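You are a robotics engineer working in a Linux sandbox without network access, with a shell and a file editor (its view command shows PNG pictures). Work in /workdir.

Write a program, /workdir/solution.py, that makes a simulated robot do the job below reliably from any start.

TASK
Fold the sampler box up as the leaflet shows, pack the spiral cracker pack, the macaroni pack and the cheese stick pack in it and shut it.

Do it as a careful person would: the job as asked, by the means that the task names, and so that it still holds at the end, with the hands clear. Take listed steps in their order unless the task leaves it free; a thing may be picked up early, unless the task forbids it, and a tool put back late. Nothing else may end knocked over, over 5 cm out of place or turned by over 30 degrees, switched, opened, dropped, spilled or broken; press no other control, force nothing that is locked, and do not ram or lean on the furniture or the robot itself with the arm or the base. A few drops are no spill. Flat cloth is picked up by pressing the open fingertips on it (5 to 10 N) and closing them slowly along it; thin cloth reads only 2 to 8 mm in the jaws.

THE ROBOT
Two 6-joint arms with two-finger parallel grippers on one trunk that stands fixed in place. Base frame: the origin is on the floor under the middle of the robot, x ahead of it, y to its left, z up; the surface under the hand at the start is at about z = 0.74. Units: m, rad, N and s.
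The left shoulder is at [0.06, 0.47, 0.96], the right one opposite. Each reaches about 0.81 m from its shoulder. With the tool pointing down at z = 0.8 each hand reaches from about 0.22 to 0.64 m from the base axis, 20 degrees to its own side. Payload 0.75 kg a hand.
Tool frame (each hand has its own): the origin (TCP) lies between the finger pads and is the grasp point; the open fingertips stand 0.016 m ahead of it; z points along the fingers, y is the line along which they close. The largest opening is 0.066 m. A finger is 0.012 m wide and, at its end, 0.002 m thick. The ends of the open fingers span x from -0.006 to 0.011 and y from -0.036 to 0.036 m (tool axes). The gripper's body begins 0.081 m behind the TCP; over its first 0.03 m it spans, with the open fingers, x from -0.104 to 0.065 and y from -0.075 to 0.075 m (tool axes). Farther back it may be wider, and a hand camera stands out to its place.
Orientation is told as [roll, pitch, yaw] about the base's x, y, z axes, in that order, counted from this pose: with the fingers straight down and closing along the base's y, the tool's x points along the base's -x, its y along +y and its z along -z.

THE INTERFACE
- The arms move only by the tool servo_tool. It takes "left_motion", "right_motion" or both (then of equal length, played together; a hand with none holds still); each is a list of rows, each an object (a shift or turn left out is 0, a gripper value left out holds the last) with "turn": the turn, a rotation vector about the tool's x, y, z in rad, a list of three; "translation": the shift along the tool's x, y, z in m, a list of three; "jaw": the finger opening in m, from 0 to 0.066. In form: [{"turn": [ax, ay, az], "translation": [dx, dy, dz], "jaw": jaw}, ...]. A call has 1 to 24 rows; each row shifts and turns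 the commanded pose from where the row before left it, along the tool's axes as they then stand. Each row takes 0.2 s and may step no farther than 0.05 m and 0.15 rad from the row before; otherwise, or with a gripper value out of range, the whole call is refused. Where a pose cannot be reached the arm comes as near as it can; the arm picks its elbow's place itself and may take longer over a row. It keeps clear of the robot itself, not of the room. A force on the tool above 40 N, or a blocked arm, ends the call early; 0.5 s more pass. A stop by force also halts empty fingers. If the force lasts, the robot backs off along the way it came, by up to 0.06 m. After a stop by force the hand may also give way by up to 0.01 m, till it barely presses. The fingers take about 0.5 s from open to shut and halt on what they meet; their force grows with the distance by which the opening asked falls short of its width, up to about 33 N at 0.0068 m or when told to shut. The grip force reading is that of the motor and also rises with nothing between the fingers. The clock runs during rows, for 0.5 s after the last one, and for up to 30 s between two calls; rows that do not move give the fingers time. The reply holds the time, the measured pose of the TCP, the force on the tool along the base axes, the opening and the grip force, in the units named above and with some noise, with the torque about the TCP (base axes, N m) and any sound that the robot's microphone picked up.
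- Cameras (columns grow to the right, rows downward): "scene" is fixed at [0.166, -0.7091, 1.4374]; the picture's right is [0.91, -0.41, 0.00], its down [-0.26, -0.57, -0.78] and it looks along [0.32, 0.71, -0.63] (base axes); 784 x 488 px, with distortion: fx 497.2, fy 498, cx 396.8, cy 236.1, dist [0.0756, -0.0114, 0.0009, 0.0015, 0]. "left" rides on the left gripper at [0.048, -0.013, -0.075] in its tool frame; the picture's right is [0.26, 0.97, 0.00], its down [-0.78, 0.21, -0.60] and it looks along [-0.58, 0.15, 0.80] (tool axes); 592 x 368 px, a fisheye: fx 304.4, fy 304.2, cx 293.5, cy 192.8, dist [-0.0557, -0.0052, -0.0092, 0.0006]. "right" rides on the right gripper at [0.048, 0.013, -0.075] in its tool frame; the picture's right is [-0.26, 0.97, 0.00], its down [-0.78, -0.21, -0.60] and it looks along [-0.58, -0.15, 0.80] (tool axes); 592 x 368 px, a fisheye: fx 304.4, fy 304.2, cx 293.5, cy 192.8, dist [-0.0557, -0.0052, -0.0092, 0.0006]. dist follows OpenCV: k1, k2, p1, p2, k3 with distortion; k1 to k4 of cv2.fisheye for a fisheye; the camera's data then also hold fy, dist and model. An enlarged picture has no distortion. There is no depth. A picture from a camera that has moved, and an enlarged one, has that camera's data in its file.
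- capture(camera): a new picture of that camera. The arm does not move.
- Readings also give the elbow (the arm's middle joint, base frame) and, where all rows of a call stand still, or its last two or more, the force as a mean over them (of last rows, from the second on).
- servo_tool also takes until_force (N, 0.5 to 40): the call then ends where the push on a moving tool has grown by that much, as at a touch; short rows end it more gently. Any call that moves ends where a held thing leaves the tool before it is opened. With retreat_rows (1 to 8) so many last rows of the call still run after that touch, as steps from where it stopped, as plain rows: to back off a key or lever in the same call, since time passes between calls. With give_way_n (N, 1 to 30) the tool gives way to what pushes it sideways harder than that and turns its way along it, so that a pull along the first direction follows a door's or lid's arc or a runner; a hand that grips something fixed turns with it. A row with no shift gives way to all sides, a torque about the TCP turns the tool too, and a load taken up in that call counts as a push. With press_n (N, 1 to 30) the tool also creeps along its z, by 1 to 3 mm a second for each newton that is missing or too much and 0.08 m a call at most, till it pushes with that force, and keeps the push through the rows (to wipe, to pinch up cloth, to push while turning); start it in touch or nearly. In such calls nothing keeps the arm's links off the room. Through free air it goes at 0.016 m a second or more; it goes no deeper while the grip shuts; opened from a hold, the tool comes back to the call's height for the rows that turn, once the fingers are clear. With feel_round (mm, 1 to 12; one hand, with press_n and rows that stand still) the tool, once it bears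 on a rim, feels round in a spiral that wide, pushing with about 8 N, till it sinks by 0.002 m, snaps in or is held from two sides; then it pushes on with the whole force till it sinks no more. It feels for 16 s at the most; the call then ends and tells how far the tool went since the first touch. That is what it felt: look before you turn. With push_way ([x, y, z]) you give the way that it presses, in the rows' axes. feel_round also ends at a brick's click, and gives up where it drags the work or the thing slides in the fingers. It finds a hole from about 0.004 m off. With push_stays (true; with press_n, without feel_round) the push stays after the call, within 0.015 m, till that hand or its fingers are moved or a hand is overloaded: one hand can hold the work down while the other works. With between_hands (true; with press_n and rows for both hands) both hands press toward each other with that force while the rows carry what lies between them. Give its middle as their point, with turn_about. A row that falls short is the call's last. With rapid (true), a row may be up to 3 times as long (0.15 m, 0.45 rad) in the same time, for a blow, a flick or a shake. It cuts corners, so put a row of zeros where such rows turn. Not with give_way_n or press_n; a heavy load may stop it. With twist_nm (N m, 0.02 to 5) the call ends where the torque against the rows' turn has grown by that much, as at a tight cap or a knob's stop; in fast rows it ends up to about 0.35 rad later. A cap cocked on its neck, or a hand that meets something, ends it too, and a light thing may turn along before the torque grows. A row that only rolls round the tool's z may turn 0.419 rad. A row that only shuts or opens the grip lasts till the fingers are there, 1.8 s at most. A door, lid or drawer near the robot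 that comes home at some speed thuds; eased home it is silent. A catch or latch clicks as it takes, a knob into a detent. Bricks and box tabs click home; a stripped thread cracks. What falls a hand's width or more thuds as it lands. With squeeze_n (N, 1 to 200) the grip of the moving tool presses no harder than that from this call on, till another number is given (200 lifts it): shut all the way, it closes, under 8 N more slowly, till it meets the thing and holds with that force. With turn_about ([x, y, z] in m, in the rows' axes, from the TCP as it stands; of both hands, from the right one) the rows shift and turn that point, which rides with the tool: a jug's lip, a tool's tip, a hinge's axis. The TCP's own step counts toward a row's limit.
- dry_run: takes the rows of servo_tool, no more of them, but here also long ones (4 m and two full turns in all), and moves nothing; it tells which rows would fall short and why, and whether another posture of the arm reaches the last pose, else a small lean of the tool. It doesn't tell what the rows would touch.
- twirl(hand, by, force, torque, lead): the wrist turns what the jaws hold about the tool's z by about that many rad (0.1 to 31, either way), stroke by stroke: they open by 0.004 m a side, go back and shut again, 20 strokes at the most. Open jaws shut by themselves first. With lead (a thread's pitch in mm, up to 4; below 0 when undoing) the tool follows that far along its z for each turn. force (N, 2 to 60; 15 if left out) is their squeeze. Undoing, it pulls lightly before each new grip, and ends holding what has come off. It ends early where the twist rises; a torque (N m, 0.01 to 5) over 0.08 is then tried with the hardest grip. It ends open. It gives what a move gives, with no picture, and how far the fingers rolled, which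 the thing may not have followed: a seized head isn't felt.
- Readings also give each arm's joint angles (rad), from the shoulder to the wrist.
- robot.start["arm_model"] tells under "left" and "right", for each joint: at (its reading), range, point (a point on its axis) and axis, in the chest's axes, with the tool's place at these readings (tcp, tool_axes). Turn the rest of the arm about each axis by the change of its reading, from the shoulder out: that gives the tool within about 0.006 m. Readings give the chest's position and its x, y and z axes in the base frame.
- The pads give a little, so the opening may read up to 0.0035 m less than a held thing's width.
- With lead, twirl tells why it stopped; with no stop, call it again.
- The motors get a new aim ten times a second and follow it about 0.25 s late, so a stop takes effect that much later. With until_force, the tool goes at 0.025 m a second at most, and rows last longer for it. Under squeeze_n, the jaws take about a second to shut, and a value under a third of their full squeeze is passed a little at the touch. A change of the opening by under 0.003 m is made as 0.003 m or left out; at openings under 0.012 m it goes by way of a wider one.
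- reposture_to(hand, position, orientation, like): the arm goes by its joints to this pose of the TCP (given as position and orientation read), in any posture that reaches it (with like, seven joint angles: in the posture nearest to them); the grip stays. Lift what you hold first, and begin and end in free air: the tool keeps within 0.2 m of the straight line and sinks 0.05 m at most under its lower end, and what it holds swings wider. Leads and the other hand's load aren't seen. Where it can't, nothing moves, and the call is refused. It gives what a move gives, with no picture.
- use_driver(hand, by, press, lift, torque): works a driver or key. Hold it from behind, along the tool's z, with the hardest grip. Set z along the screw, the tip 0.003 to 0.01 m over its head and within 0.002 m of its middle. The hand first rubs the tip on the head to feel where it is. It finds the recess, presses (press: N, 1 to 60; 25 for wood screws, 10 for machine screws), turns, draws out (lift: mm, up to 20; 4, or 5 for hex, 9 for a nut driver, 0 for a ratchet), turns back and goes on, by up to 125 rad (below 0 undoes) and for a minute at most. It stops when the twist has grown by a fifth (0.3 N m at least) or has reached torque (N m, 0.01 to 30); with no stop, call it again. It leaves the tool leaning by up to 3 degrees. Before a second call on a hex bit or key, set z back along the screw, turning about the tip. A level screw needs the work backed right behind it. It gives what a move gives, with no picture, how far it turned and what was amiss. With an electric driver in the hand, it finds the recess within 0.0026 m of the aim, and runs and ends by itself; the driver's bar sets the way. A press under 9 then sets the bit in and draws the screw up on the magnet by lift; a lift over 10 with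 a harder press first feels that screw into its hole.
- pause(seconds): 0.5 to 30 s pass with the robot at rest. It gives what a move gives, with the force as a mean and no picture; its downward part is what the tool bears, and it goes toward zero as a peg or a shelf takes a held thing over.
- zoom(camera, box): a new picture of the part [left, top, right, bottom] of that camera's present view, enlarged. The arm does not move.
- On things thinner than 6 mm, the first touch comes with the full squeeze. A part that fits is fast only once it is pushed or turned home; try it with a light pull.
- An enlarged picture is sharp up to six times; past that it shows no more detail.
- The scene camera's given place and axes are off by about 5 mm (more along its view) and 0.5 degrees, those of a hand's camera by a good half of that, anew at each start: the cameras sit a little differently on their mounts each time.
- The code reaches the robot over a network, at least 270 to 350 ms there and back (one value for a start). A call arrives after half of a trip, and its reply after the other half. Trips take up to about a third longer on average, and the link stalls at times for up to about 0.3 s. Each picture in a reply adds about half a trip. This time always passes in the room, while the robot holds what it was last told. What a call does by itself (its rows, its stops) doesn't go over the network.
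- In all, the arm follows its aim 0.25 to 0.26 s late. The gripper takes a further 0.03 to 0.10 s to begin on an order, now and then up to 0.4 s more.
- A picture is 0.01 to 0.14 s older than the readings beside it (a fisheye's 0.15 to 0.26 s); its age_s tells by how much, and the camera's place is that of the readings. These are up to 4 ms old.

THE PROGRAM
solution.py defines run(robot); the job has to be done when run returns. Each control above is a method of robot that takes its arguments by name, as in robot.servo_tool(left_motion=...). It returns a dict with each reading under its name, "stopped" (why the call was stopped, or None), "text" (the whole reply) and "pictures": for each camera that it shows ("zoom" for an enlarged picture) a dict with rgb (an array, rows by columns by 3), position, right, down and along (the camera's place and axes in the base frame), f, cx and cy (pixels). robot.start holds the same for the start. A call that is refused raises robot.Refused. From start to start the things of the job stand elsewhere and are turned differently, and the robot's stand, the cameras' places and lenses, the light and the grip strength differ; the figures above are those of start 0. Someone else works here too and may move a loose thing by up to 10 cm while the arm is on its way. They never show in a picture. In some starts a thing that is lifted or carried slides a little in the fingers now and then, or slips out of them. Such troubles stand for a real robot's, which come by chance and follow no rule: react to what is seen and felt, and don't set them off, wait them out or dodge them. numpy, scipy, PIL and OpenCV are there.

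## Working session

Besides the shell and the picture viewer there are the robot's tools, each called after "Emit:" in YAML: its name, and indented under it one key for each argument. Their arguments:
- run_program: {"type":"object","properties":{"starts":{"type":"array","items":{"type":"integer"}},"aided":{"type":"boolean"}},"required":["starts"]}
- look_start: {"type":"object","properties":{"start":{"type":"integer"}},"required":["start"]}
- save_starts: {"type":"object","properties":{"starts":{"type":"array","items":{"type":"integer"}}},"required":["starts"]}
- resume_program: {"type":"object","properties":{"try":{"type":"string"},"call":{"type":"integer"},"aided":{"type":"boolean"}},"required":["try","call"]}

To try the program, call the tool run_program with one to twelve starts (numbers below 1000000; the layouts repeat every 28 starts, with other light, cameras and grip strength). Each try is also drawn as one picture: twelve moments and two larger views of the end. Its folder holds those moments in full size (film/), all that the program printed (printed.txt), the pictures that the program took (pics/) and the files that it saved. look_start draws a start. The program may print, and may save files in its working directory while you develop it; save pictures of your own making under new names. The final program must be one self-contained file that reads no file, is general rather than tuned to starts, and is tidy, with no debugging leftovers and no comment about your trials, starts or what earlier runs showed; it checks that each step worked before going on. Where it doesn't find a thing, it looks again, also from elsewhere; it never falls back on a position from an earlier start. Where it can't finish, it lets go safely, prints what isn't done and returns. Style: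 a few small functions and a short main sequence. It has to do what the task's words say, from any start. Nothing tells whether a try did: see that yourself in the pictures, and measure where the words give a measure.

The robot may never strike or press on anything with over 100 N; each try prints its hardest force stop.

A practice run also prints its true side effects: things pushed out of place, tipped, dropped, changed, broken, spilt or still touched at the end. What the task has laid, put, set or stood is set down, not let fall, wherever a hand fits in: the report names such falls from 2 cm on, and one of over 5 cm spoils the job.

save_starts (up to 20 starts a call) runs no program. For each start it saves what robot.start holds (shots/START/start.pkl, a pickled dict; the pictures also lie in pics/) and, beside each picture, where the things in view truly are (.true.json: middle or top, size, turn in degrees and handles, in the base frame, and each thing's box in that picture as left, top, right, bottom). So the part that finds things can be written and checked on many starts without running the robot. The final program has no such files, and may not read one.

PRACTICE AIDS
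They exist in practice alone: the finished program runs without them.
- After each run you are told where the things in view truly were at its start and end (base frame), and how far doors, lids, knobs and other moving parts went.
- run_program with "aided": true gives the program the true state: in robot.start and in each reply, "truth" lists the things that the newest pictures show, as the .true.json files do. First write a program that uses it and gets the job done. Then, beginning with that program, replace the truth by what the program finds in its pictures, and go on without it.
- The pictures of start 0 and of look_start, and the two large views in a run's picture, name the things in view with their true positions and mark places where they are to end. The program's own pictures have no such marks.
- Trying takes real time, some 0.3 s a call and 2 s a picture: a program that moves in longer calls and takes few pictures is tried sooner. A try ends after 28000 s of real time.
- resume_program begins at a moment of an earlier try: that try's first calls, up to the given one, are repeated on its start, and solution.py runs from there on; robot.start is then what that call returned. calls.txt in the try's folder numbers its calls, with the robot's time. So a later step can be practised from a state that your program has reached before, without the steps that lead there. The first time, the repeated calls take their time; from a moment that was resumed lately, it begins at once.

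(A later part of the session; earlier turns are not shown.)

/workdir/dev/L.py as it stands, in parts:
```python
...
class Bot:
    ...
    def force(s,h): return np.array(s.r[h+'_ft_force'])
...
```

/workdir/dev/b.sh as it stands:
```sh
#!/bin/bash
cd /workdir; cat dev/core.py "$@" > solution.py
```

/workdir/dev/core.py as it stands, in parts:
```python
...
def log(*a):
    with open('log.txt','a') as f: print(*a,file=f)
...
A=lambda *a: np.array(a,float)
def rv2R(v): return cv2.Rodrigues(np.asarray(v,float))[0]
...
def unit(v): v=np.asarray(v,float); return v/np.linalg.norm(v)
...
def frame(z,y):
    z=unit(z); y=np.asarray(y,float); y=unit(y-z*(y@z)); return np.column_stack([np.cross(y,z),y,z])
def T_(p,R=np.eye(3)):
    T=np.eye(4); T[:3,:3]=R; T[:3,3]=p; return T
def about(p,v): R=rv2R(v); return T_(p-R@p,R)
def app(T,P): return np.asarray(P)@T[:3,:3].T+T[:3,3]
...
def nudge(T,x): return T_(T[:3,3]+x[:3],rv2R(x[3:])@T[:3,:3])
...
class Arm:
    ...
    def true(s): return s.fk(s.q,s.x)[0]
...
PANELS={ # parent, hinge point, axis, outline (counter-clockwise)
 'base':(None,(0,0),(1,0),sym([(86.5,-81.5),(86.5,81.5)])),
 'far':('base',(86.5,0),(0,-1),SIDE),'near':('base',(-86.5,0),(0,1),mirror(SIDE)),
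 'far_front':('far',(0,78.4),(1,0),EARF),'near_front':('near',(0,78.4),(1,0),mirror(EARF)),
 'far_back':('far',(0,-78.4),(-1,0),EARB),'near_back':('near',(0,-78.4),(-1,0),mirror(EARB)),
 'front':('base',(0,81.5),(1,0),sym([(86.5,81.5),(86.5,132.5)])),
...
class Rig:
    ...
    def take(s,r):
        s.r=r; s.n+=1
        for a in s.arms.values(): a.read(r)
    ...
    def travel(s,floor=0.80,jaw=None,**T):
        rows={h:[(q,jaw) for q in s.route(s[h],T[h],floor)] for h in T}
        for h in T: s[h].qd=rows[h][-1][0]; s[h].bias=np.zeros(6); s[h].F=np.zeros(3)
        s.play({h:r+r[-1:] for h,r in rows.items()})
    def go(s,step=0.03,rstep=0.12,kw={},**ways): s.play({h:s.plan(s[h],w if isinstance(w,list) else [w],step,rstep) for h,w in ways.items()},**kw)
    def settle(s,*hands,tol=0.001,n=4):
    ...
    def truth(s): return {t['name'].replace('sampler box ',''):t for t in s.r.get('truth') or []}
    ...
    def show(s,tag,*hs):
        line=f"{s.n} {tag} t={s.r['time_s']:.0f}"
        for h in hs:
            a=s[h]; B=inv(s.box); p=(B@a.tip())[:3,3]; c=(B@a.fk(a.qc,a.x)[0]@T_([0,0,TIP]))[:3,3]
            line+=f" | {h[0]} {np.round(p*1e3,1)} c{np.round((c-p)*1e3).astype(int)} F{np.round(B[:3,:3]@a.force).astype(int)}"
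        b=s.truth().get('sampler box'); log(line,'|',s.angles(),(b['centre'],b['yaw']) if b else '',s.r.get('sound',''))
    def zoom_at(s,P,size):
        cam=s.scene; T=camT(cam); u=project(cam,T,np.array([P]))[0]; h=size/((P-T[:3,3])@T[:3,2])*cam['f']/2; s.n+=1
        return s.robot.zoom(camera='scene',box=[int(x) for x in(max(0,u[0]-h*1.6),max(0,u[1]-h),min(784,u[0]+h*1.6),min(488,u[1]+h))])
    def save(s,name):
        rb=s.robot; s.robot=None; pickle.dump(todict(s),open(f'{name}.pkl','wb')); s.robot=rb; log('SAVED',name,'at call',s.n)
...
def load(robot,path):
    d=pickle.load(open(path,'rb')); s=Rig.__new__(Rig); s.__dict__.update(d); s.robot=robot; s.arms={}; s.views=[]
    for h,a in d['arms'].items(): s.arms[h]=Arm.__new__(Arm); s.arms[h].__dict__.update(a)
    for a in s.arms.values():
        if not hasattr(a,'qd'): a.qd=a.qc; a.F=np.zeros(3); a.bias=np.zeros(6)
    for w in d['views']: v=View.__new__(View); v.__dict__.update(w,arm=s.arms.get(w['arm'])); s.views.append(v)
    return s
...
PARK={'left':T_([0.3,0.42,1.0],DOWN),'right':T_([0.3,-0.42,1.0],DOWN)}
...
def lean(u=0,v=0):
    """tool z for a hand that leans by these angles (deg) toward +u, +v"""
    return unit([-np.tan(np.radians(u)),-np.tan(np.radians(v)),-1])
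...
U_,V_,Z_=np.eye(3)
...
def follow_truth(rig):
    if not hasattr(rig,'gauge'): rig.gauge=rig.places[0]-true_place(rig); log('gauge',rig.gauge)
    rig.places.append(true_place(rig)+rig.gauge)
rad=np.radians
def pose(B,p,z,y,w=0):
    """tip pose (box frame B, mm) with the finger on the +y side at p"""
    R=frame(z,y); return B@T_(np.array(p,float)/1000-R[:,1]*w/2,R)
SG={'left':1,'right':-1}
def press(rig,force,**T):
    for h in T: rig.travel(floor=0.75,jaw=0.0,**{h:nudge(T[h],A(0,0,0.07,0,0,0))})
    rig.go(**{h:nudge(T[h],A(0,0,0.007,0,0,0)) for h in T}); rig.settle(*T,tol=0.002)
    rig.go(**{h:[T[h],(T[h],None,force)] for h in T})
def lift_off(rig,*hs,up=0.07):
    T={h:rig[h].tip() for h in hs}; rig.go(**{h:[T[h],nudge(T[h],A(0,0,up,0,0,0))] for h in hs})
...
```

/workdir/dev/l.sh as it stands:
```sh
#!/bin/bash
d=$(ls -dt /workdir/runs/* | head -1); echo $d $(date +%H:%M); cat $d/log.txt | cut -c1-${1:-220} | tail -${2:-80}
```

Emit:
resume_program:
  try: "runs/009_start13"
  call: 37
  aided: true

```text
start 13: the program ran to its end; ended at 144 s after 42 calls; force stops 0; side effects: sampler is still touched; picture: runs/018_start13/film.png
truly, at the start (base frame, m): sampler box middle [0.411, 0.001, 0.741], turned -179.0 degrees; spiral cracker pack middle [0.624, 0.186, 0.754], turned 34.0 degrees; sampler box inside top [0.411, -0.001, 0.743], turned -179.0 degrees; macaroni pack middle [0.476, 0.299, 0.754], turned 73.0 degrees; cheese stick pack middle [0.37, -0.385, 0.754], turned -119.0 degrees; sampler box right back ear middle [0.301, -0.107, 0.741], turned to 0.0 degrees (shut 90.0, open 0.0); sampler box back wall middle [0.413, -0.106, 0.741], turned to -0.0 degrees (shut 90.0, open 0.0); sampler box right side middle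 [0.299, -0.001, 0.741], turned to 0.0 degrees (shut 90.0, open 0.0); sampler box right lid wing middle [0.312, -0.213, 0.741], turned to 0.0 degrees (shut 90.0, open 0.0); sampler box lid middle [0.414, -0.208, 0.741], turned to 0.0 degrees (shut 90.0, open 0.0); sampler box right front ear middle [0.298, 0.107, 0.741], turned to -0.0 degrees (shut 90.0, open 0.0); sampler box inner wall middle [0.409, 0.166, 0.741], turned to -0.0 degrees (shut 90.0, open 0.0); sampler box wall top middle [0.409, 0.137, 0.741], turned to -0.0 degrees (shut 90.0, open 0.0); sampler box front wall middle [0.41, 0.108, 0.741], turned to -0.0 degrees (shut 90.0, open 0.0); sampler box left back ear middle [0.525, -0.104, 0.741], turned to 0.0 degrees (shut 90.0, open 0.0); sampler box leaflet middle [0.641, -0.124, 0.89], turned -90.0 degrees
truly, at the end (base frame, m): sampler box middle [0.394, 0.053, 0.741], turned -178.0 degrees; spiral cracker pack middle [0.624, 0.186, 0.754], turned 34.0 degrees; sampler box inside top [0.394, 0.052, 0.743], turned -178.0 degrees; macaroni pack middle [0.476, 0.299, 0.754], turned 73.0 degrees; cheese stick pack middle [0.37, -0.385, 0.754], turned -119.0 degrees; sampler box back wall middle [0.398, -0.054, 0.742], turned to 0.4 degrees (shut 90.0, open 0.0); sampler box right side middle [0.282, 0.049, 0.742], turned to 0.5 degrees (shut 90.0, open 0.0); sampler box right front ear middle [0.278, 0.156, 0.742], turned to -0.0 degrees (shut 90.0, open 0.0); sampler box right back ear middle [0.286, -0.058, 0.742], turned to 0.1 degrees (shut 90.0, open 0.0); sampler box front wall middle [0.39, 0.16, 0.742], turned to 0.2 degrees (shut 90.0, open 0.0); sampler box left back ear middle [0.51, -0.049, 0.742], turned to 0.2 degrees (shut 90.0,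 open 0.0); sampler box left side middle [0.506, 0.058, 0.742], turned to 0.1 degrees (shut 90.0, open 0.0); sampler box wall top middle [0.389, 0.189, 0.742], turned to -0.2 degrees (shut 90.0, open 0.0); sampler box lid middle [0.402, -0.156, 0.742], turned to -0.4 degrees (shut 90.0, open 0.0); sampler box inner wall middle [0.388, 0.218, 0.742], turned to 0.2 degrees (shut 90.0, open 0.0); sampler box right lid wing middle [0.301, -0.163, 0.742], turned to 0.2 degrees (shut 90.0, open 0.0)
truly, parts that move: sampler box right back ear turns from 90 (shut) to 0 (open) degrees: 0 at the start, 0 to 0.1 on the way, 0.1 at the end; sampler box back wall turns from 90 (shut) to 0 (open) degrees: -0 at the start, -0.1 to 0.4 on the way, 0.4 at the end; sampler box right side turns from 90 (shut) to 0 (open) degrees: 0 at the start, 0 to 2.3 on the way, 0.5 at the end; sampler box right lid wing turns from 90 (shut) to 0 (open) degrees: 0 at the start, 0 to 0.3 on the way, 0.2 at the end; sampler box lid turns from 90 (shut) to 0 (open) degrees: 0 at the start, -0.4 to 0 on the way, -0.4 at the end; sampler box right front ear turns from 90 (shut) to 0 (open) degrees: -0 at the start, -0 to -0 on the way, -0 at the end; sampler box inner wall turns from 90 (shut) to 0 (open) degrees: -0 at the start, -0 to 0.2 on the way, 0.2 at the end; sampler box wall top turns from 90 (shut) to 0 (open) degrees: -0 at the start, -0.2 to -0 on the way, -0.2 at the end
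```

```bash
cd /workdir; dev/l.sh
```

```text
/workdir/runs/018_start13 17:14
gauge [-0.0025  0.0007  0.0023]
43 pressed t=92 | l [ -0.6 160.8   3.7] c[-10   7 -17] F[-2  2 16] | r [  -1.7 -200.8    2.4] c[-13   1 -11] F[-1 -1 12] |  ([0.411, 0.001, 0.741], -179.0) 
44 dragged t=95 | l [-17.7 206.6   4.1] c[ -6  17 -12] F[ 3 -6  8] | r [  -8.  -160.6    2.4] c[-23  15 -11] F[ 0 -8 14] |  ([0.402, 0.038, 0.742], -178.0) 
45 again t=96 | l [-13.2 221.3   3.8] c[ -5  18 -15] F[-1 -2 17] | r [ -30.2 -134.     1.7] c[-30  19  -8] F[ 3 -8 12] |  ([0.399, 0.051, 0.742], 180.0) 
46 again t=97 | l [-13.2 220.8   4. ] c[ -8  15 -15] F[ 1 -1 15] | r [ -33.3 -130.2    1.9] c[-8  2 -6] F[-2 -3  9] |  ([0.399, 0.051, 0.742], 180.0) 
47 off t=99 | l [-18.8 222.5  65.5] c[ 5 -1  7] F[-1  1 -4] | r [ -37.5 -137.4   59.1] c[ 3  8 12] F[ 0  0 -5] |  ([0.399, 0.051, 0.742], 180.0) 
[ 0.3965  0.0517 -0.0032]
54 hold t=108 | r [ -2.4 -55.2   2.6] c[-18 -16 -39] F[-1 -2 26] |  ([0.399, 0.051, 0.741], 180.0) 
SAVED s1 at call 54
60 pre w=0.066 g=0.0 t=116 | l [112.5  45.3   9.4] c[ 1 -2 11] F[ 3 -1 -2] |  ([0.399, 0.051, 0.741], 180.0) 
61 edge w=0.066 g=0.1 t=118 | l [103.8  45.    5.5] c[-33 -15 -14] F[ 8  3 10] |  ([0.399, 0.051, 0.741], 180.0) 
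62 arc10 w=0.066 g=0.2 t=119 | l [99.3 44.3  5.7] c[-27 -16  -1] F[9 0 2] |  ([0.396, 0.052, 0.741], -179.0) 
63 arc30 w=0.066 g=0.1 t=121 | l [83.6 45.5  9.5] c[-17 -11   3] F[11 -2  2] | front=1 ([0.391, 0.053, 0.741], -177.0) 
64 arc52 w=0.066 g=0.1 t=122 | l [60.3 42.9 12.7] c[-1 -1  9] F[ 9 -5 -3] | front=1 ([0.391, 0.053, 0.741], -177.0) 
65 arc76 w=0.066 g=0.1 t=124 | l [50.  52.7 20.3] c[-1 -2  9] F[ 8 -4 -2] | front=1 ([0.391, 0.053, 0.741], -177.0) 
66 drop w=0.066 g=0.0 t=125 | l [69.8 44.8 58.4] c[5 1 8] F[-3  3 -2] | front=1 ([0.391, 0.053, 0.741], -177.0) 
73 pre w=0.066 g=0.0 t=135 | l [-115.    47.8    9.2] c[-4  2  0] F[ 2 -3  0] | front=1 ([0.391, 0.053, 0.741], -177.0) 
74 edge w=0.066 g=0.3 t=136 | l [-104.8   53.7    2.5] c[18  3  2] F[-10   5   1] |  ([0.392, 0.053, 0.741], -177.0) 
75 arc10 w=0.066 g=0.4 t=138 | l [-105.    53.6    4. ] c[20  1 12] F[-7 -1 -5] | N.side=2 ([0.392, 0.053, 0.741], -177.0) 
76 arc30 w=0.066 g=0.0 t=140 | l [-85.6  61.3  19.4] c[ 3 -3  7] F[-1  1 -3] |  ([0.394, 0.053, 0.741], -178.0) 
77 arc52 w=0.066 g=0.0 t=141 | l [-82.8  62.7  26.9] c[ 5 -3  7] F[ 0  0 -3] |  ([0.394, 0.053, 0.741], -178.0) 
78 arc76 w=0.066 g=0.1 t=142 | l [-73.   61.1  34.1] c[ 4 -1  3] F[-3  2 -2] |  ([0.394, 0.053, 0.741], -178.0) 
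79 drop w=0.066 g=0.2 t=144 | l [-74.3  47.8  58.3] c[-2 -1  4] F[ 3 -3 -4] |  ([0.394, 0.053, 0.741], -178.0) 
79 hold t=144 | r [  0.7 -55.1   2.4] c[-18 -17 -38] F[-2 -1 26] |  ([0.394, 0.053, 0.741], -178.0) 
```

```bash
cd /workdir
cat >> dev/core.py <<'E'
def pinch(rig,h,hinge,n,y,L=51.5,tilt0=-2,top=45,F=14,lv=0.2):
    a=rig[h]; n=A(*n,0); t=np.cross(Z_,n); B=rig.box; t*=np.sign(t[1]+t[0]*1e-3)*SG[h]
    R0=frame(-Z_-t*lv,y); pivot=A(*hinge,3.5)/1000-n*0.007; w0=L/1000+0.006
    def P(tilt,w,z=0):
        R=rv2R(np.cross(n,Z_)*rad(tilt)); return B@T_(pivot+Z_*z+R@n*w/2,R@R0)
    g=lambda s:rig.show(f'{s} w={a.width} g={rig.r["left_grasp_force"]}',h); w1=min(0.066,w0+0.009)
    rig.travel(**{h:P(tilt0,w1,0.03)},floor=0.75,jaw=w1); rig.go(**{h:P(tilt0,w1,0.007)}); rig.settle(h)
    rig.go(**{h:[P(tilt0,w1),(P(tilt0,w1),None,F)]}); F+=np.clip(22-a.force[2],-6,6); g('down')
    rig.go(**{h:[(P(tilt0,w),0.0,F) for w in(w0+0.005,w0+0.002,w0,w0,w0)]},kw=dict(squeeze_n=12)); g('shut')
    rig.go(**{h:[(P(t,w0),0.0,F) for t in(0,3,6,10,15,top)]}); g('roll'); w=a.width
    rig.go(**{h:[(P(top,w),0.0,3),(P(top,w),0.066,0),(P(top,0.06),0.066,0),(P(top,0.066),0.066,0),P(top,0.066,0.004)]}); g('open')
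    return w>w0-0.016
E
cat > dev/e2.py <<'E'
def run(robot):
    rig=load(robot,'/workdir/runs/018_start13/s1.pkl'); h='left'; a=rig[h]; sg=-1; v=45
    pinch(rig,h,(86.5*sg,v),(sg,0),-U_); follow_truth(rig)
    B=rig.box; n=U_*sg; d=lambda t:n*np.cos(rad(t))+Z_*np.sin(rad(t)); H=A(86.5*sg,v,1.5)
    g=lambda s:rig.show(f'{s}',h)
    P=lambda p,t=0:pose(B,p,lean(-t*sg,15),-U_,0.066*-sg)
    rig.go(left=[P(H+d(35)*62,20),P(H+n*58+Z_*8,0),P(H+n*56+Z_*2)]); g('beside'); rig.save('s2')
    def arc(t): p=H+d(t)*48; return P(A(p[0],v,np.clip(p[2]-14,3,32)),max(0,t-70)*0.4)
    for ts in((25,30,35,40),(45,50,55,60),(70,80,90,98)):
        rig.go(left=[arc(t) for t in ts]); g(f'arc{ts[-1]}')
    rig.go(left=arc(50)); g('back'); rig.go(left=arc(30)); g('back'); rig.go(left=[arc(t) for t in(50,70,98)]); g('again'); rig.take(robot.pause(seconds=15)); rig.go(left=[arc(60),arc(30)]); g('after 15 s')
    e=lambda t,r:P(H+d(t)*r+d(t-90)*2,20)
    rig.go(left=[arc(t) for t in(50,70,98)]+[e(110,38),e(125,38),e(135,38)]); g('135'); rig.go(left=[e(110,38),arc(90),arc(45)]); g('back')
    rig.go(left=[arc(t) for t in(70,98)]+[e(t,38) for t in(110,125,140,155,170,180)]); g('180'); rig.zoom_at(app(rig.box,A(-0.05,0.03,0.02)),0.2)
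    rig.go(left=[e(150,38),e(130,38),e(110,38),arc(90),arc(60)]); g('back'); rig.take(robot.pause(seconds=15)); g('wait')
E
dev/b.sh dev/e2.py
```

```text
(no output)
```

Emit:
resume_program:
  try: "runs/018_start13"
  call: 54
  aided: true

```text
start 13: the program ran to its end; ended at 176 s after 22 calls; force stops 1, the hardest at 40 N; side effects: sampler is still touched; picture: runs/019_start13/film.png
truly, at the start (base frame, m): sampler box middle [0.411, 0.001, 0.741], turned -179.0 degrees; spiral cracker pack middle [0.624, 0.186, 0.754], turned 34.0 degrees; sampler box inside top [0.411, -0.001, 0.743], turned -179.0 degrees; macaroni pack middle [0.476, 0.299, 0.754], turned 73.0 degrees; cheese stick pack middle [0.37, -0.385, 0.754], turned -119.0 degrees; sampler box right back ear middle [0.301, -0.107, 0.741], turned to 0.0 degrees (shut 90.0, open 0.0); sampler box back wall middle [0.413, -0.106, 0.741], turned to -0.0 degrees (shut 90.0, open 0.0); sampler box right side middle [0.299, -0.001, 0.741], turned to 0.0 degrees (shut 90.0, open 0.0); sampler box right lid wing middle [0.312, -0.213, 0.741], turned to 0.0 degrees (shut 90.0, open 0.0); sampler box lid middle [0.414, -0.208, 0.741], turned to 0.0 degrees (shut 90.0, open 0.0); sampler box right front ear middle [0.298, 0.107, 0.741], turned to -0.0 degrees (shut 90.0, open 0.0); sampler box inner wall middle [0.409, 0.166, 0.741], turned to -0.0 degrees (shut 90.0, open 0.0); sampler box wall top middle [0.409, 0.137, 0.741], turned to -0.0 degrees (shut 90.0, open 0.0); sampler box front wall middle [0.41, 0.108, 0.741], turned to -0.0 degrees (shut 90.0, open 0.0); sampler box left back ear middle [0.525, -0.104, 0.741], turned to 0.0 degrees (shut 90.0, open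 0.0); sampler box leaflet middle [0.641, -0.124, 0.89], turned -90.0 degrees
truly, at the end (base frame, m): sampler box middle [0.402, 0.05, 0.741], turned 179.0 degrees; spiral cracker pack middle [0.624, 0.186, 0.754], turned 34.0 degrees; sampler box inside top [0.402, 0.048, 0.743], turned 179.0 degrees; macaroni pack middle [0.476, 0.299, 0.754], turned 73.0 degrees; cheese stick pack middle [0.37, -0.385, 0.754], turned -119.0 degrees; sampler box back wall middle [0.4, -0.057, 0.742], turned to 0.0 degrees (shut 90.0, open 0.0); sampler box right side middle [0.308, 0.052, 0.766], turned to 73.6 degrees (shut 90.0, open 0.0); sampler box right front ear middle [0.31, 0.159, 0.766], turned to -0.9 degrees (shut 90.0, open 0.0); sampler box right back ear middle [0.306, -0.055, 0.766], turned to -1.0 degrees (shut 90.0, open 0.0); sampler box front wall middle [0.404, 0.157, 0.742], turned to 0.4 degrees (shut 90.0, open 0.0); sampler box left back ear middle [0.512, -0.059, 0.742], turned to 0.2 degrees (shut 90.0, open 0.0); sampler box wall top middle [0.405, 0.186, 0.742], turned to -0.2 degrees (shut 90.0, open 0.0); sampler box left side middle [0.514, 0.048, 0.742], turned to 0.1 degrees (shut 90.0, open 0.0); sampler box inner wall middle [0.405, 0.214, 0.742], turned to 0.2 degrees (shut 90.0, open 0.0); sampler box lid middle [0.398, -0.159, 0.742], turned to -0.0 degrees (shut 90.0, open 0.0); sampler box right lid wing middle [0.296, -0.161, 0.742], turned to 0.2 degrees (shut 90.0, open 0.0)
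truly, parts that move: sampler box right back ear turns from 90 (shut) to 0 (open) degrees: 0 at the start, -5 to 0.1 on the way, -1 at the end; sampler box back wall turns from 90 (shut) to 0 (open) degrees: -0 at the start, -0.1 to 0.2 on the way, 0 at the end; sampler box right side turns from 90 (shut) to 0 (open) degrees: 0 at the start, 0 to 136.3 on the way, 73.6 at the end; sampler box right lid wing turns from 90 (shut) to 0 (open) degrees: 0 at the start, 0 to 0.3 on the way, 0.2 at the end; sampler box lid turns from 90 (shut) to 0 (open) degrees: 0 at the start, -0.3 to 0 on the way, -0 at the end; sampler box right front ear turns from 90 (shut) to 0 (open) degrees: -0 at the start, -5 to -0 on the way, -0.9 at the end; sampler box inner wall turns from 90 (shut) to 0 (open) degrees: -0 at the start, -0 to 0.2 on the way, 0.2 at the end; sampler box wall top turns from 90 (shut) to 0 (open) degrees: -0 at the start, -0.2 to -0 on the way, -0.2 at the end
```

```bash
cd /workdir; dev/l.sh
```

```text
/workdir/runs/019_start13 17:17
58 down w=0.0658 g=0.0 t=114 | l [-111.4   45.1    1.5] c[-11  14 -21] F[-1  5 24] |  ([0.399, 0.051, 0.741], 180.0) 
59 shut w=0.059 g=9.1 t=116 | l [-109.4   44.4    2.2] c[ -8  13 -20] F[-5  7 22] |  ([0.399, 0.051, 0.741], 180.0) 
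60 roll w=0.0499 g=3.3 t=118 | l [-103.3   44.9   22.4] c[ -2   9 -20] F[-6  7 22] | N.side=50 ([0.399, 0.051, 0.741], 180.0) 
61 open w=0.0642 g=0.1 t=120 | l [-109.9   44.2   27.1] c[7 0 1] F[0 0 3] | N.side=21 ([0.399, 0.051, 0.741], 180.0) 
62 beside t=123 | l [-105.8   42.1    4.5] c[-4  3 -2] F[ 3 -2  0] | N.side=21 ([0.399, 0.051, 0.741], 180.0) 
SAVED s2 at call 62
63 arc40 t=124 | l [-100.3   44.4   10.4] c[10  0  7] F[-2  0 -4] | N.side=26 ([0.399, 0.051, 0.741], 180.0) 
64 arc60 t=126 | l [-95.4  44.4  18.2] c[18  0 10] F[-7  2 -2] | N.side=37 ([0.399, 0.051, 0.741], 180.0) 
65 arc98 t=128 | l [-57.   37.1  28.8] c[10  6 -3] F[-8  4  3] | N.side=92 ([0.399, 0.051, 0.741], 180.0) 
66 back t=129 | l [-84.   42.6  20.3] c[0 2 4] F[ 3 -5 -4] | N.side=55 ([0.399, 0.051, 0.741], 180.0) 
67 back t=130 | l [-89.2  41.9  14.7] c[-6  3 -3] F[ 1 -2  1] | N.side=46 ([0.399, 0.051, 0.741], 180.0) 
68 again t=132 | l [-55.7  40.4  27.3] c[ 8  3 -1] F[-8  6  3] | N.side=93 ([0.399, 0.051, 0.741], 180.0) 
70 after 15 s t=149 | l [-91.5  44.1  10. ] c[-4  1  1] F[ 4 -3 -2] | N.side=56 ([0.4, 0.051, 0.741], 180.0) 
71 135 t=152 | l [-39.8  38.4  20.4] c[10  4 -1] F[-9  7  3] | N.side=121 ([0.4, 0.051, 0.741], 180.0) 
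72 back t=154 | l [-85.3  44.   18. ] c[-2  1  3] F[ 4 -4 -4] | N.side=62 ([0.4, 0.051, 0.741], 180.0) 
TEXT ['stopped in row 10 (left hand): the force on the tool passed its limit at 40 N (the readings are from after the stop); the commanded pose is now the measured one']
73 180 t=157 | l [-30.2  37.2  15.5] c[0 0 0] F[ 1 -1  5] | N.backear=-5 N.frontear=-5 N.side=136 ([0.402, 0.05, 0.741], 179.0) 
75 back t=160 | l [-74.6  46.6  25. ] c[-3 -2  4] F[ 4 -4 -3] | N.backear=-1 N.frontear=-1 N.side=74 ([0.402, 0.05, 0.741], 179.0) 
76 wait t=175 | l [-75.9  46.9  25.7] c[-2 -2  3] F[ 3 -2 -2] | N.backear=-1 N.side=74 ([0.402, 0.05, 0.741], 179.0) 
```

```bash
cd /workdir
cat > dev/e2.py <<'E'
def run(robot):
    rig=load(robot,'/workdir/runs/019_start13/s2.pkl'); h='left'; a=rig[h]; sg=-1; v=45
    B=rig.box; n=U_*sg; d=lambda t:n*np.cos(rad(t))+Z_*np.sin(rad(t)); H=A(86.5*sg,v,1.5)
    g=lambda s:rig.show(f'{s}',h)
    P=lambda p,t=0:pose(B,p,lean(-t*sg,15),-U_,0.066*-sg)
    def arc(t): p=H+d(t)*50; return P(A(p[0],v,np.clip(p[2]-16,3,36)))
    e=lambda t,r=38:P(H+d(t)*r+d(t-90)*2,-4)
    up=lambda ts:[(arc(t),None,B[:3,:3]@d(t+90)*3) for t in ts]
    dn=lambda ts,f=4:[(e(t),None,B[:3,:3]@d(t+90)*f) for t in ts]
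    rig.go(left=up((25,30,35,40,45))); g('45'); rig.go(left=up((50,55,60,70,80,90))); g('90')
    for top in(150,165,180):
        rig.go(left=dn(range(105,top+1,15))); g(f'top{top}'); rig.go(left=[e(t) for t in(135,120,105,90)]+[P(H+n*22+Z_*36)]); g('back')
    rig.go(left=dn(range(105,181,15),10)); g('hard'); rig.zoom_at(app(rig.box,A(-0.05,0.03,0.02)),0.2); rig.take(robot.pause(seconds=10)); rig.go(left=[e(t) for t in(135,120,105,90)]+[P(H+n*22+Z_*36)]); g('back')
    for i in range(2): rig.take(robot.pause(seconds=30)); g('wait')
E
dev/b.sh dev/e2.py
```

```text
(no output)
```

Emit:
resume_program:
  try: "runs/019_start13"
  call: 62
  aided: true

```text
start 13: the program ran to its end; ended at 216 s after 14 calls; force stops 1, the hardest at 40 N; side effects: sampler is still touched; picture: runs/020_start13/film.png
truly, at the start (base frame, m): sampler box middle [0.411, 0.001, 0.741], turned -179.0 degrees; spiral cracker pack middle [0.624, 0.186, 0.754], turned 34.0 degrees; sampler box inside top [0.411, -0.001, 0.743], turned -179.0 degrees; macaroni pack middle [0.476, 0.299, 0.754], turned 73.0 degrees; cheese stick pack middle [0.37, -0.385, 0.754], turned -119.0 degrees; sampler box right back ear middle [0.301, -0.107, 0.741], turned to 0.0 degrees (shut 90.0, open 0.0); sampler box back wall middle [0.413, -0.106, 0.741], turned to -0.0 degrees (shut 90.0, open 0.0); sampler box right side middle [0.299, -0.001, 0.741], turned to 0.0 degrees (shut 90.0, open 0.0); sampler box right lid wing middle [0.312, -0.213, 0.741], turned to 0.0 degrees (shut 90.0, open 0.0); sampler box lid middle [0.414, -0.208, 0.741], turned to 0.0 degrees (shut 90.0, open 0.0); sampler box right front ear middle [0.298, 0.107, 0.741], turned to -0.0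 degrees (shut 90.0, open 0.0); sampler box inner wall middle [0.409, 0.166, 0.741], turned to -0.0 degrees (shut 90.0, open 0.0); sampler box wall top middle [0.409, 0.137, 0.741], turned to -0.0 degrees (shut 90.0, open 0.0); sampler box front wall middle [0.41, 0.108, 0.741], turned to -0.0 degrees (shut 90.0, open 0.0); sampler box left back ear middle [0.525, -0.104, 0.741], turned to 0.0 degrees (shut 90.0, open 0.0); sampler box leaflet middle [0.641, -0.124, 0.89], turned -90.0 degrees
truly, at the end (base frame, m): sampler box middle [0.43, 0.045, 0.741], turned 171.0 degrees; spiral cracker pack middle [0.624, 0.186, 0.754], turned 34.0 degrees; sampler box inside top [0.43, 0.043, 0.743], turned 171.0 degrees; macaroni pack middle [0.476, 0.299, 0.754], turned 73.0 degrees; cheese stick pack middle [0.37, -0.385, 0.754], turned -119.0 degrees; sampler box back wall middle [0.413, -0.061, 0.741], turned to 0.0 degrees (shut 90.0, open 0.0); sampler box right side middle [0.341, 0.059, 0.767], turned to 82.0 degrees (shut 90.0, open 0.0); sampler box right front ear middle [0.349, 0.165, 0.766], turned to -17.1 degrees (shut 90.0, open 0.0); sampler box right back ear middle [0.316, -0.044, 0.766], turned to -17.1 degrees (shut 90.0, open 0.0); sampler box front wall middle [0.447, 0.151, 0.742], turned to 0.0 degrees (shut 90.0, open 0.0); sampler box left back ear middle [0.524, -0.078, 0.742], turned to 0.2 degrees (shut 90.0, open 0.0); sampler box lid middle [0.397, -0.162, 0.741], turned to -0.0 degrees (shut 90.0, open 0.0); sampler box left side middle [0.541, 0.027, 0.742], turned to 0.1 degrees (shut 90.0, open 0.0); sampler box wall top middle [0.451, 0.179, 0.742], turned to -0.2 degrees (shut 90.0, open 0.0); sampler box inner wall middle [0.456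, 0.207, 0.742], turned to 0.2 degrees (shut 90.0, open 0.0); sampler box left lid wing middle [0.497, -0.181, 0.742], turned to 0.3 degrees (shut 90.0, open 0.0)
truly, parts that move: sampler box right back ear turns from 90 (shut) to 0 (open) degrees: 0 at the start, -40.4 to 0.1 on the way, -17.1 at the end; sampler box back wall turns from 90 (shut) to 0 (open) degrees: -0 at the start, -0 to 0.2 on the way, 0 at the end; sampler box right side turns from 90 (shut) to 0 (open) degrees: 0 at the start, 0 to 149.4 on the way, 82 at the end; sampler box right lid wing turns from 90 (shut) to 0 (open) degrees: 0 at the start, 0 to 0.3 on the way, 0.2 at the end; sampler box lid turns from 90 (shut) to 0 (open) degrees: 0 at the start, -0.2 to 0 on the way, -0 at the end; sampler box right front ear turns from 90 (shut) to 0 (open) degrees: -0 at the start, -40.5 to -0 on the way, -17.1 at the end; sampler box inner wall turns from 90 (shut) to 0 (open) degrees: -0 at the start, -0 to 0.2 on the way, 0.2 at the end; sampler box wall top turns from 90 (shut) to 0 (open) degrees: -0 at the start, -0.2 to -0 on the way, -0.2 at the end
```

```bash
cd /workdir; dev/l.sh
```

```text
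/workdir/runs/020_start13 17:23
63 45 t=124 | l [-98.1  42.2  15. ] c[16  1 10] F[-4  1 -3] | N.side=32 ([0.399, 0.051, 0.741], 180.0) 
64 90 t=127 | l [-59.6  41.5  36.9] c[13  5  0] F[-8  3  1] | N.side=85 ([0.399, 0.051, 0.741], 180.0) 
65 top150 t=128 | l [-29.8  43.   26.8] c[10  7 -7] F[-10   8  13] | N.backear=-6 N.frontear=-6 N.side=138 ([0.399, 0.051, 0.741], 180.0) 
66 back t=130 | l [-70.2  45.4  33. ] c[-5  0  4] F[ 4 -4 -3] | N.side=72 ([0.399, 0.051, 0.741], 180.0) 
67 top165 t=132 | l [-25.4  45.8  25.2] c[  7   4 -16] F[-15  16  27] | N.backear=-18 N.frontear=-18 N.side=144 ([0.4, 0.051, 0.741], 180.0) 
68 back t=134 | l [-70.9  46.2  32.7] c[-5 -1  5] F[ 3 -4 -3] | N.backear=-13 N.frontear=-13 N.side=78 ([0.4, 0.051, 0.741], 180.0) 
TEXT ['stopped in row 7 (left hand): the force on the tool passed its limit at 40 N (the readings are from after the stop); the commanded pose is now the measured one']
69 top180 t=137 | l [-24.4  46.1  22.9] c[0 0 0] F[-1  2  6] | N.backear=-40 N.frontear=-40 N.side=149 ([0.4, 0.05, 0.741], 180.0) 
70 back t=138 | l [-71.6  44.8  33.6] c[-4  0  4] F[ 3 -4 -2] | N.backear=-17 N.frontear=-17 N.side=82 ([0.4, 0.05, 0.741], 180.0) 
71 hard t=141 | l [-22.8  56.4   2.6] c[ -2  -1 -15] F[-12  14  25] | N.backear=-17 N.frontear=-17 N.side=82 ([0.43, 0.045, 0.741], 171.0) 
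74 back t=154 | l [-72.6  46.6  32.8] c[-3 -2  5] F[ 5 -5 -3] | N.backear=-17 N.frontear=-17 N.side=82 ([0.43, 0.045, 0.741], 171.0) 
75 wait t=185 | l [-75.4  47.3  34.2] c[ 0 -2  3] F[ 2 -2 -2] | N.backear=-17 N.frontear=-17 N.side=82 ([0.43, 0.045, 0.741], 171.0) 
76 wait t=216 | l [-75.8  46.   36.1] c[ 0 -1  1] F[ 1 -1 -1] | N.backear=-17 N.frontear=-17 N.side=82 ([0.43, 0.045, 0.741], 171.0) 
```

```bash
cd /workdir
cat > dev/e2.py <<'E'
def run(robot):
    rig=load(robot,'/workdir/runs/019_start13/s2.pkl'); h='left'; a=rig[h]; sg=-1; v=45
    B=rig.box; n=U_*sg; d=lambda t:n*np.cos(rad(t))+Z_*np.sin(rad(t)); H=A(86.5*sg,v,1.5)
    g=lambda s:log(s,rig.r['time_s'],{k:t['now'] for k,t in rig.truth().items() if abs(t.get('now',0))>1},a.force)
    P=lambda p,t=0:pose(B,p,lean(-t*sg,15),-U_,0.066*-sg)
    def arc(t): p=H+d(t)*50; return P(A(p[0],v,np.clip(p[2]-16,3,36)))
    e=lambda t,r=38:P(H+d(t)*r+d(t-90)*2,-4)
    up=lambda ts:[(arc(t),None,B[:3,:3]@d(t+90)*3) for t in ts]
    dn=lambda ts,f=4:[(e(t),None,B[:3,:3]@d(t+90)*f) for t in ts]
    rig.go(left=up((25,30,35,40,45,50,55,60,70,80,90)))
    for wait in(0,0,0,3,6,12,24,60):
        rig.go(left=up((80,90))+dn((105,120,135,145))); g('top')
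        for i in range(2 if wait>30 else 1):
            if wait: rig.take(robot.pause(seconds=min(wait,30)))
        if wait: g('held')
        rig.go(left=[e(t) for t in(135,120,105,90)]+[arc(60)]); g(f'back {wait}')
    rig.take(robot.pause(seconds=30)); g('wait')
E
dev/b.sh dev/e2.py
```

```text
(no output)
```

Emit:
resume_program:
  try: "runs/019_start13"
  call: 62
  aided: true

```text
start 13: the program ran to its end; ended at 298 s after 24 calls; force stops 0; side effects: sampler is still touched; picture: runs/021_start13/film.png
truly, at the start (base frame, m): sampler box middle [0.411, 0.001, 0.741], turned -179.0 degrees; spiral cracker pack middle [0.624, 0.186, 0.754], turned 34.0 degrees; sampler box inside top [0.411, -0.001, 0.743], turned -179.0 degrees; macaroni pack middle [0.476, 0.299, 0.754], turned 73.0 degrees; cheese stick pack middle [0.37, -0.385, 0.754], turned -119.0 degrees; sampler box right back ear middle [0.301, -0.107, 0.741], turned to 0.0 degrees (shut 90.0, open 0.0); sampler box back wall middle [0.413, -0.106, 0.741], turned to -0.0 degrees (shut 90.0, open 0.0); sampler box right side middle [0.299, -0.001, 0.741], turned to 0.0 degrees (shut 90.0, open 0.0); sampler box right lid wing middle [0.312, -0.213, 0.741], turned to 0.0 degrees (shut 90.0, open 0.0); sampler box lid middle [0.414, -0.208, 0.741], turned to 0.0 degrees (shut 90.0, open 0.0); sampler box right front ear middle [0.298, 0.107, 0.741], turned to -0.0 degrees (shut 90.0, open 0.0); sampler box inner wall middle [0.409, 0.166, 0.741], turned to -0.0 degrees (shut 90.0, open 0.0); sampler box wall top middle [0.409, 0.137, 0.741], turned to -0.0 degrees (shut 90.0, open 0.0); sampler box front wall middle [0.41, 0.108, 0.741], turned to -0.0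 degrees (shut 90.0, open 0.0); sampler box left back ear middle [0.525, -0.104, 0.741], turned to 0.0 degrees (shut 90.0, open 0.0); sampler box leaflet middle [0.641, -0.124, 0.89], turned -90.0 degrees
truly, at the end (base frame, m): sampler box middle [0.402, 0.05, 0.741], turned 179.0 degrees; spiral cracker pack middle [0.624, 0.186, 0.754], turned 34.0 degrees; sampler box inside top [0.402, 0.049, 0.743], turned 179.0 degrees; macaroni pack middle [0.476, 0.299, 0.754], turned 73.0 degrees; cheese stick pack middle [0.37, -0.385, 0.754], turned -119.0 degrees; sampler box back wall middle [0.401, -0.057, 0.742], turned to 0.2 degrees (shut 90.0, open 0.0); sampler box right side middle [0.313, 0.051, 0.767], turned to 83.8 degrees (shut 90.0, open 0.0); sampler box right front ear middle [0.314, 0.159, 0.767], turned to -0.6 degrees (shut 90.0, open 0.0); sampler box right back ear middle [0.311, -0.055, 0.767], turned to -0.6 degrees (shut 90.0, open 0.0); sampler box front wall middle [0.404, 0.158, 0.742], turned to 0.1 degrees (shut 90.0, open 0.0); sampler box left back ear middle [0.513, -0.058, 0.742], turned to 0.2 degrees (shut 90.0, open 0.0); sampler box wall top middle [0.404, 0.186, 0.742], turned to -0.2 degrees (shut 90.0, open 0.0); sampler box left side middle [0.514, 0.049, 0.742], turned to 0.2 degrees (shut 90.0, open 0.0); sampler box lid middle [0.399, -0.159, 0.742], turned to -0.2 degrees (shut 90.0, open 0.0); sampler box inner wall middle [0.404, 0.215, 0.742], turned to 0.1 degrees (shut 90.0, open 0.0); sampler box right lid wing middle [0.297, -0.161, 0.742], turned to 0.2 degrees (shut 90.0, open 0.0)
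truly, parts that move: sampler box right back ear turns from 90 (shut) to 0 (open) degrees: 0 at the start, -12.6 to 0.1 on the way, -0.6 at the end; sampler box back wall turns from 90 (shut) to 0 (open) degrees: -0 at the start, -0 to 0.2 on the way, 0.2 at the end; sampler box right side turns from 90 (shut) to 0 (open) degrees: 0 at the start, 0 to 140.7 on the way, 83.8 at the end; sampler box right lid wing turns from 90 (shut) to 0 (open) degrees: 0 at the start, 0 to 0.3 on the way, 0.2 at the end; sampler box lid turns from 90 (shut) to 0 (open) degrees: 0 at the start, -0.2 to 0 on the way, -0.2 at the end; sampler box right front ear turns from 90 (shut) to 0 (open) degrees: -0 at the start, -12.6 to -0 on the way, -0.6 at the end; sampler box inner wall turns from 90 (shut) to 0 (open) degrees: -0 at the start, -0 to 0.2 on the way, 0.1 at the end; sampler box wall top turns from 90 (shut) to 0 (open) degrees: -0 at the start, -0.2 to -0 on the way, -0.2 at the end
```

```bash
cd /workdir; dev/l.sh | sed 's/right //g'
```

```text
/workdir/runs/021_start13 17:26
top 127.8 {'side': 135.5, 'front ear': -1.4, 'back ear': -1.4} [-8.8  4.7  7.6]
back 0 129.7 {'side': 70.4, 'front ear': -1.1, 'back ear': -1.1} [ 2.4 -2.3 -0.4]
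top 131.8 {'side': 137.9, 'front ear': -5.0, 'back ear': -5.0} [-8.3  7.2  9.9]
back 0 133.6 {'side': 74.8} [ 2.3 -2.8 -1. ]
top 135.7 {'side': 137.4, 'front ear': -4.2, 'back ear': -4.2} [-8.   6.9  9.3]
back 0 137.6 {'side': 77.3} [ 2.5 -3.6 -0.5]
top 139.6 {'side': 138.2, 'front ear': -5.5, 'back ear': -5.4} [-8.7  7.8 10.7]
held 143.5 {'side': 140.2, 'front ear': -11.5, 'back ear': -11.5} [-7.24  6.1   8.74]
back 3 145.3 {'side': 82.4} [ 2.7 -3.4 -1.2]
top 147.4 {'side': 137.9, 'front ear': -4.8, 'back ear': -4.8} [-7.7  6.3 10.2]
held 154.2 {'side': 140.2, 'front ear': -11.7, 'back ear': -11.6} [-6.56  5.28  8.59]
back 6 156.1 {'side': 83.5} [ 2.  -2.6 -0.6]
top 158.2 {'side': 138.0, 'front ear': -5.1, 'back ear': -5.1} [-8.2  7.4 10.4]
held 171.0 {'side': 140.7, 'front ear': -12.6, 'back ear': -12.6} [-6.81  5.57  8.1 ]
back 12 172.9 {'side': 84.0} [ 1.8 -2.2 -1.2]
top 175.0 {'side': 137.7, 'front ear': -4.6, 'back ear': -4.6} [-8.1  7.6  9.6]
held 199.8 {'side': 140.5, 'front ear': -12.2, 'back ear': -12.2} [-6.1   5.08  7.9 ]
back 24 201.7 {'side': 84.0} [ 3.4 -2.2 -1.1]
top 203.7 {'side': 137.0, 'front ear': -3.5, 'back ear': -3.5} [-7.6  7.4  8.3]
held 265.4 {'side': 139.7, 'front ear': -10.6, 'back ear': -10.6} [-4.5   3.05  7.36]
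back 60 267.3 {'side': 83.9} [ 2.9 -3.  -1.2]
wait 298.2 {'side': 83.8} [ 1.28 -1.25 -0.64]
```

```bash
cd /workdir
cat > dev/t9.py <<'E'
import json,glob,numpy as np
for n in range(28):
    T={}
    for f in glob.glob(f'/workdir/shots/{n}/pics/*.true.json'):
        d=json.load(open(f)); d=d if isinstance(d,list) else d.get('things',d)
        for t in d: T[t['name']]=t
    s=lambda k:('%4.0f %4.0f %4.0f'%(T[k]['centre'][0]*1e3,T[k]['centre'][1]*1e3,(T[k]['yaw']+(180 if k=='sampler box' else 0)+180)%360-180)) if k in T else '      -       '
    print('%2d'%n,*[s(k)+' |' for k in('sampler box','sampler box leaflet','spiral cracker pack','macaroni pack','cheese stick pack')],[k for k in T if not k.startswith('sampler') and not k.endswith('pack')])
E
python3 dev/t9.py
```

```text
 0  502   15   -2 |  689  -97  -91 |  637  355   -7 |  499  334   33 |  508 -405  -83 | []
 1  476  129  -16 |       -        |  590  436  -41 |  681  303   14 |  410 -349  105 | []
 2  416  107   -6 |       -        |  521  359   42 |  348  376   84 |  416 -406   28 | []
 3  459    7   -5 |       -        |  480  269  117 |  611  240   41 |  573 -493  -37 | []
 4  445  184   16 |       -        |  666  355  -43 |  415  473 -105 |  502 -321  153 | []
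 5  452  143   -6 |       -        |  490  549   75 |  518  401 -160 |  518 -262   -4 | []
 6  385   39  -20 |       -        |  582  267  -46 |  480  376  177 |  398 -479  118 | []
 7  344   78   13 |  585  -39  -92 |  472  290   16 |  364  373  -54 |  377 -351   70 | []
 8  348   94  -13 |       -        |  516  351  -19 |  402  356   22 |  450 -382 -127 | []
 9  387   97  -15 |       -        |  550  375  -70 |  376  387  -83 |  485 -405   74 | []
10  435   93   13 |       -        |  624  341 -168 |  444  378 -162 |  380 -331  163 | []
11  332  138  -14 |       -        |  491  380 -154 |  349  496  -29 |  324 -259 -139 | []
12  395  148    3 |       -        |  578  425  -36 |  415  440  -98 |  515 -332    9 | []
13  411    1    1 |  641 -124  -90 |  624  186   34 |  476  299   73 |  370 -385 -119 | []
14  433   15   -1 |  685 -109  -94 |  594  229   -2 |  429  326  -68 |  544 -369 -123 | []
15  470    5  -17 |       -        |  634  306  145 |  409  263  -73 |  499 -454  -21 | []
16  346  -25    0 |  588  -98  -92 |  519  247   56 |  366  296   24 |  547 -395 -146 | []
17  460   99  -13 |       -        |  603  347  152 |  375  441   17 |  397 -297   68 | []
18  472   84  -24 |       -        |  580  353  163 |  474  429  101 |  560 -400   91 | []
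19  447   62  -10 |       -        |  648  252  125 |  477  414  103 |  435 -390   75 | []
20  488   56  -18 |       -        |  636  332  -15 |  457  359  -73 |  549 -431  154 | []
21  389  -79   -9 |       -        |  451  159   73 |  332  266  -89 |  469 -445  -67 | []
22  451  152   15 |       -        |  452  466 -180 |  588  379  -94 |  361 -301 -180 | []
23  407  101   -6 |  640   11  -89 |  598  328 -178 |  379  480  169 |  344 -346  160 | []
24  348   19  -34 |       -        |  552  273  -86 |  387  375   78 |  292 -408    4 | []
25  401  -22  -36 |       -        |  484  327  -79 |  341  204  148 |  385 -392 -139 | []
26  395   62    5 |       -        |  607  319  -70 |  514  374 -180 |  405 -398  -97 | []
27  477  -15    2 |       -        |  449  251  140 |  691  204  102 |  573 -386  -72 | []
```

```bash
cd /workdir; cat >> dev/core.py <<'E'
def panel_T(name,ang):
    """flat coordinates (mm) of a panel -> box frame, for crease angles ang (deg)"""
    parent,p,ax,_=PANELS[name]
    return np.eye(4) if parent is None else panel_T(parent,ang)@about(A(*p,1.5),A(*ax,0)*rad(ang.get(name,0)))
def push_over(rig,h,hinge,n,y,L,top,wait,lv=15):
    B=rig.box; n=A(*n,0); d=lambda t:n*np.cos(rad(t))+Z_*np.sin(rad(t)); H=A(*hinge,1.5); g=lambda s:rig.show(s,h)
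    z=lambda t:unit(-Z_+n*np.tan(rad(t))-V_*SG[h]*np.tan(rad(lv))*abs(n[0]))
    P=lambda p,t=0:pose(B,p,z(t),y,0.066*np.sign(y@n))
    def arc(t): p=H+d(t)*(L-1.5); p[2]=np.clip(p[2]-16,3,L-15); return P(p)
    e=lambda t:P(H+d(t)*(L-13)+d(t-90)*2,-4)
    F=lambda t,f:B[:3,:3]@d(t+90)*f
    rig.go(**{h:[P(H+d(35)*(L+11),20),P(H+n*(L+7)+Z_*8),P(H+n*(L+5)+Z_*2)]}); g('beside')
    rig.go(**{h:[(arc(t),None,F(t,3)) for t in(25,30,35,40,45,50,55,60,70,80,90)]+[(e(t),None,F(t,4)) for t in np.linspace(105,top,5)]}); g('top')
    if wait: rig.take(rig.robot.pause(seconds=wait)); g('held')
    rig.go(**{h:[e(t) for t in np.linspace(top,85,4)]+[P(H+d(75)*(L+14)),P(H+d(80)*(L+30))]}); g('back')
def ear(rig,h,su,sv,top=158,side=84):
    B=rig.box; g=lambda s:rig.show(s,h); y=-U_*SG[h]; z=lean(0,12*SG[h]); zt=26; out=92
    def P(u,v,zz=zt): w=np.clip(out-u,0,66); return pose(B,(su*u,sv*v,zz),z,y,-w/1000*su*y[0]),w/1000
    rig.travel(floor=0.80,jaw=0.0,**{h:P(110,116,85)[0]}); rig.go(**{h:P(110,116)}); g('beside')
    end=89+1.7-39.4*np.tan(rad(180-top))-3.4
    rig.go(step=0.008,**{h:[P(92,114),P(76,110),P(62,100),P(52,84),P(50,68),P(54,52),P(60,45),P(end,45),P(end,45),P(end,45)]}); g('in')
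    rig.go(**{h:[P(50,45),P(45,40),P(45,40,80)]}); g('off')
def front(rig,h='left'):
    B=rig.box; g=lambda s:rig.show(f'{s} w={rig[h].width} g={rig.r[h+"_grasp_force"]}',h)
    dv=lambda t:A(0,np.cos(rad(t)),np.sin(rad(t)))
    def P(a,b,c,back,ln,trail=None,f=0,rise=0):
        T=panel_T('inner',dict(front=a,top=b,inner=c)); phi=a+b+c; E=app(T,A(0,188.4,0)); p=E-dv(max(phi,112-ln))*back
        if trail is None: p=p-dv(-ln)*-2; w=0
        else: w=min(66,(trail-p[1])/np.cos(rad(ln)))
        return pose(B,p+Z_*rise,lean(0,ln),V_,-w/1000),w/1000,B[:3,:3]@dv(phi+90)*f
    rig.travel(floor=0.75,jaw=0.0,**{h:pose(B,(0,205,50),lean(0,38),V_)}); rig.go(**{h:[pose(B,(0,196,5),lean(0,38),V_),pose(B,(0,186,3),lean(0,38),V_)]}); g('under')
    rig.go(step=0.01,**{h:[P(8,2,22,16,38,f=1),P(20,5,28,17,38,f=2),P(45,12,30,20,35,f=2)]}); g('a45')
    rig.go(step=0.01,**{h:[P(70,18,30,24,28,f=2),P(90,22,32,24,22,f=2)]}); g('a90'); rig.zoom_at(app(B,A(0,0.06,0.04)),0.2)
    rig.go(step=0.01,**{h:[P(92,36,40,22,15,110,f=3),P(92,36,40,22,15,110,f=3),P(92,48,48,20,15,106,f=3)]}); g('flat')
    rig.go(step=0.01,**{h:[P(92,60,60,18,12,92,f=3),P(90,70,70,15,8,84,f=3)]}); g('down'); rig.zoom_at(app(B,A(0,0.06,0.04)),0.2)
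    rig.go(step=0.01,kw=dict(squeeze_n=200),**{h:[P(90,80,80,12,4,84,f=2),P(90,86,86,10,0,84),P(90,90,90,10,0,84)]}); g('near')
    T=P(90,90,90,10,0,83)[0]; rig.go(**{h:[(T,0.0)]*2}); g('squeeze'); log(rig.r['text'][-200:]); rig.zoom_at(app(B,A(0,0.06,0.04)),0.2)
    rig.go(**{h:[(T,0.03)]*2+[nudge(T,A(0,0,0.08,0,0,0))]}); g('off')
def hold(rig,h,p,ln,force=14):
    press(rig,force,**{h:pose(rig.box,(*p,3.5),lean(0,ln*SG[h]),-U_*SG[h])}); rig.show('hold',h)
def away(rig,h): lift_off(rig,h,up=0.09); rig.travel(**{h:PARK[h]})
E
cat > dev/e2.py <<'E'
def run(robot):
    rig=load(robot,'/workdir/runs/018_start13/s1.pkl'); h='left'
    for sg in(1,-1):
        for k in range(3):
            ok=pinch(rig,h,(86.5*sg,45),(sg,0),-U_,tilt0=(-2,-1,-3)[k],lv=0.27); follow_truth(rig)
            if ok: break
        push_over(rig,h,(86.5*sg,45),(sg,0),-U_,51.5,147,7); follow_truth(rig)
    rig.save('sides')
    for su in(1,-1): ear(rig,h,su,1); follow_truth(rig)
    rig.save('ears')
E
dev/b.sh dev/e2.py
```

```text
(no output)
```

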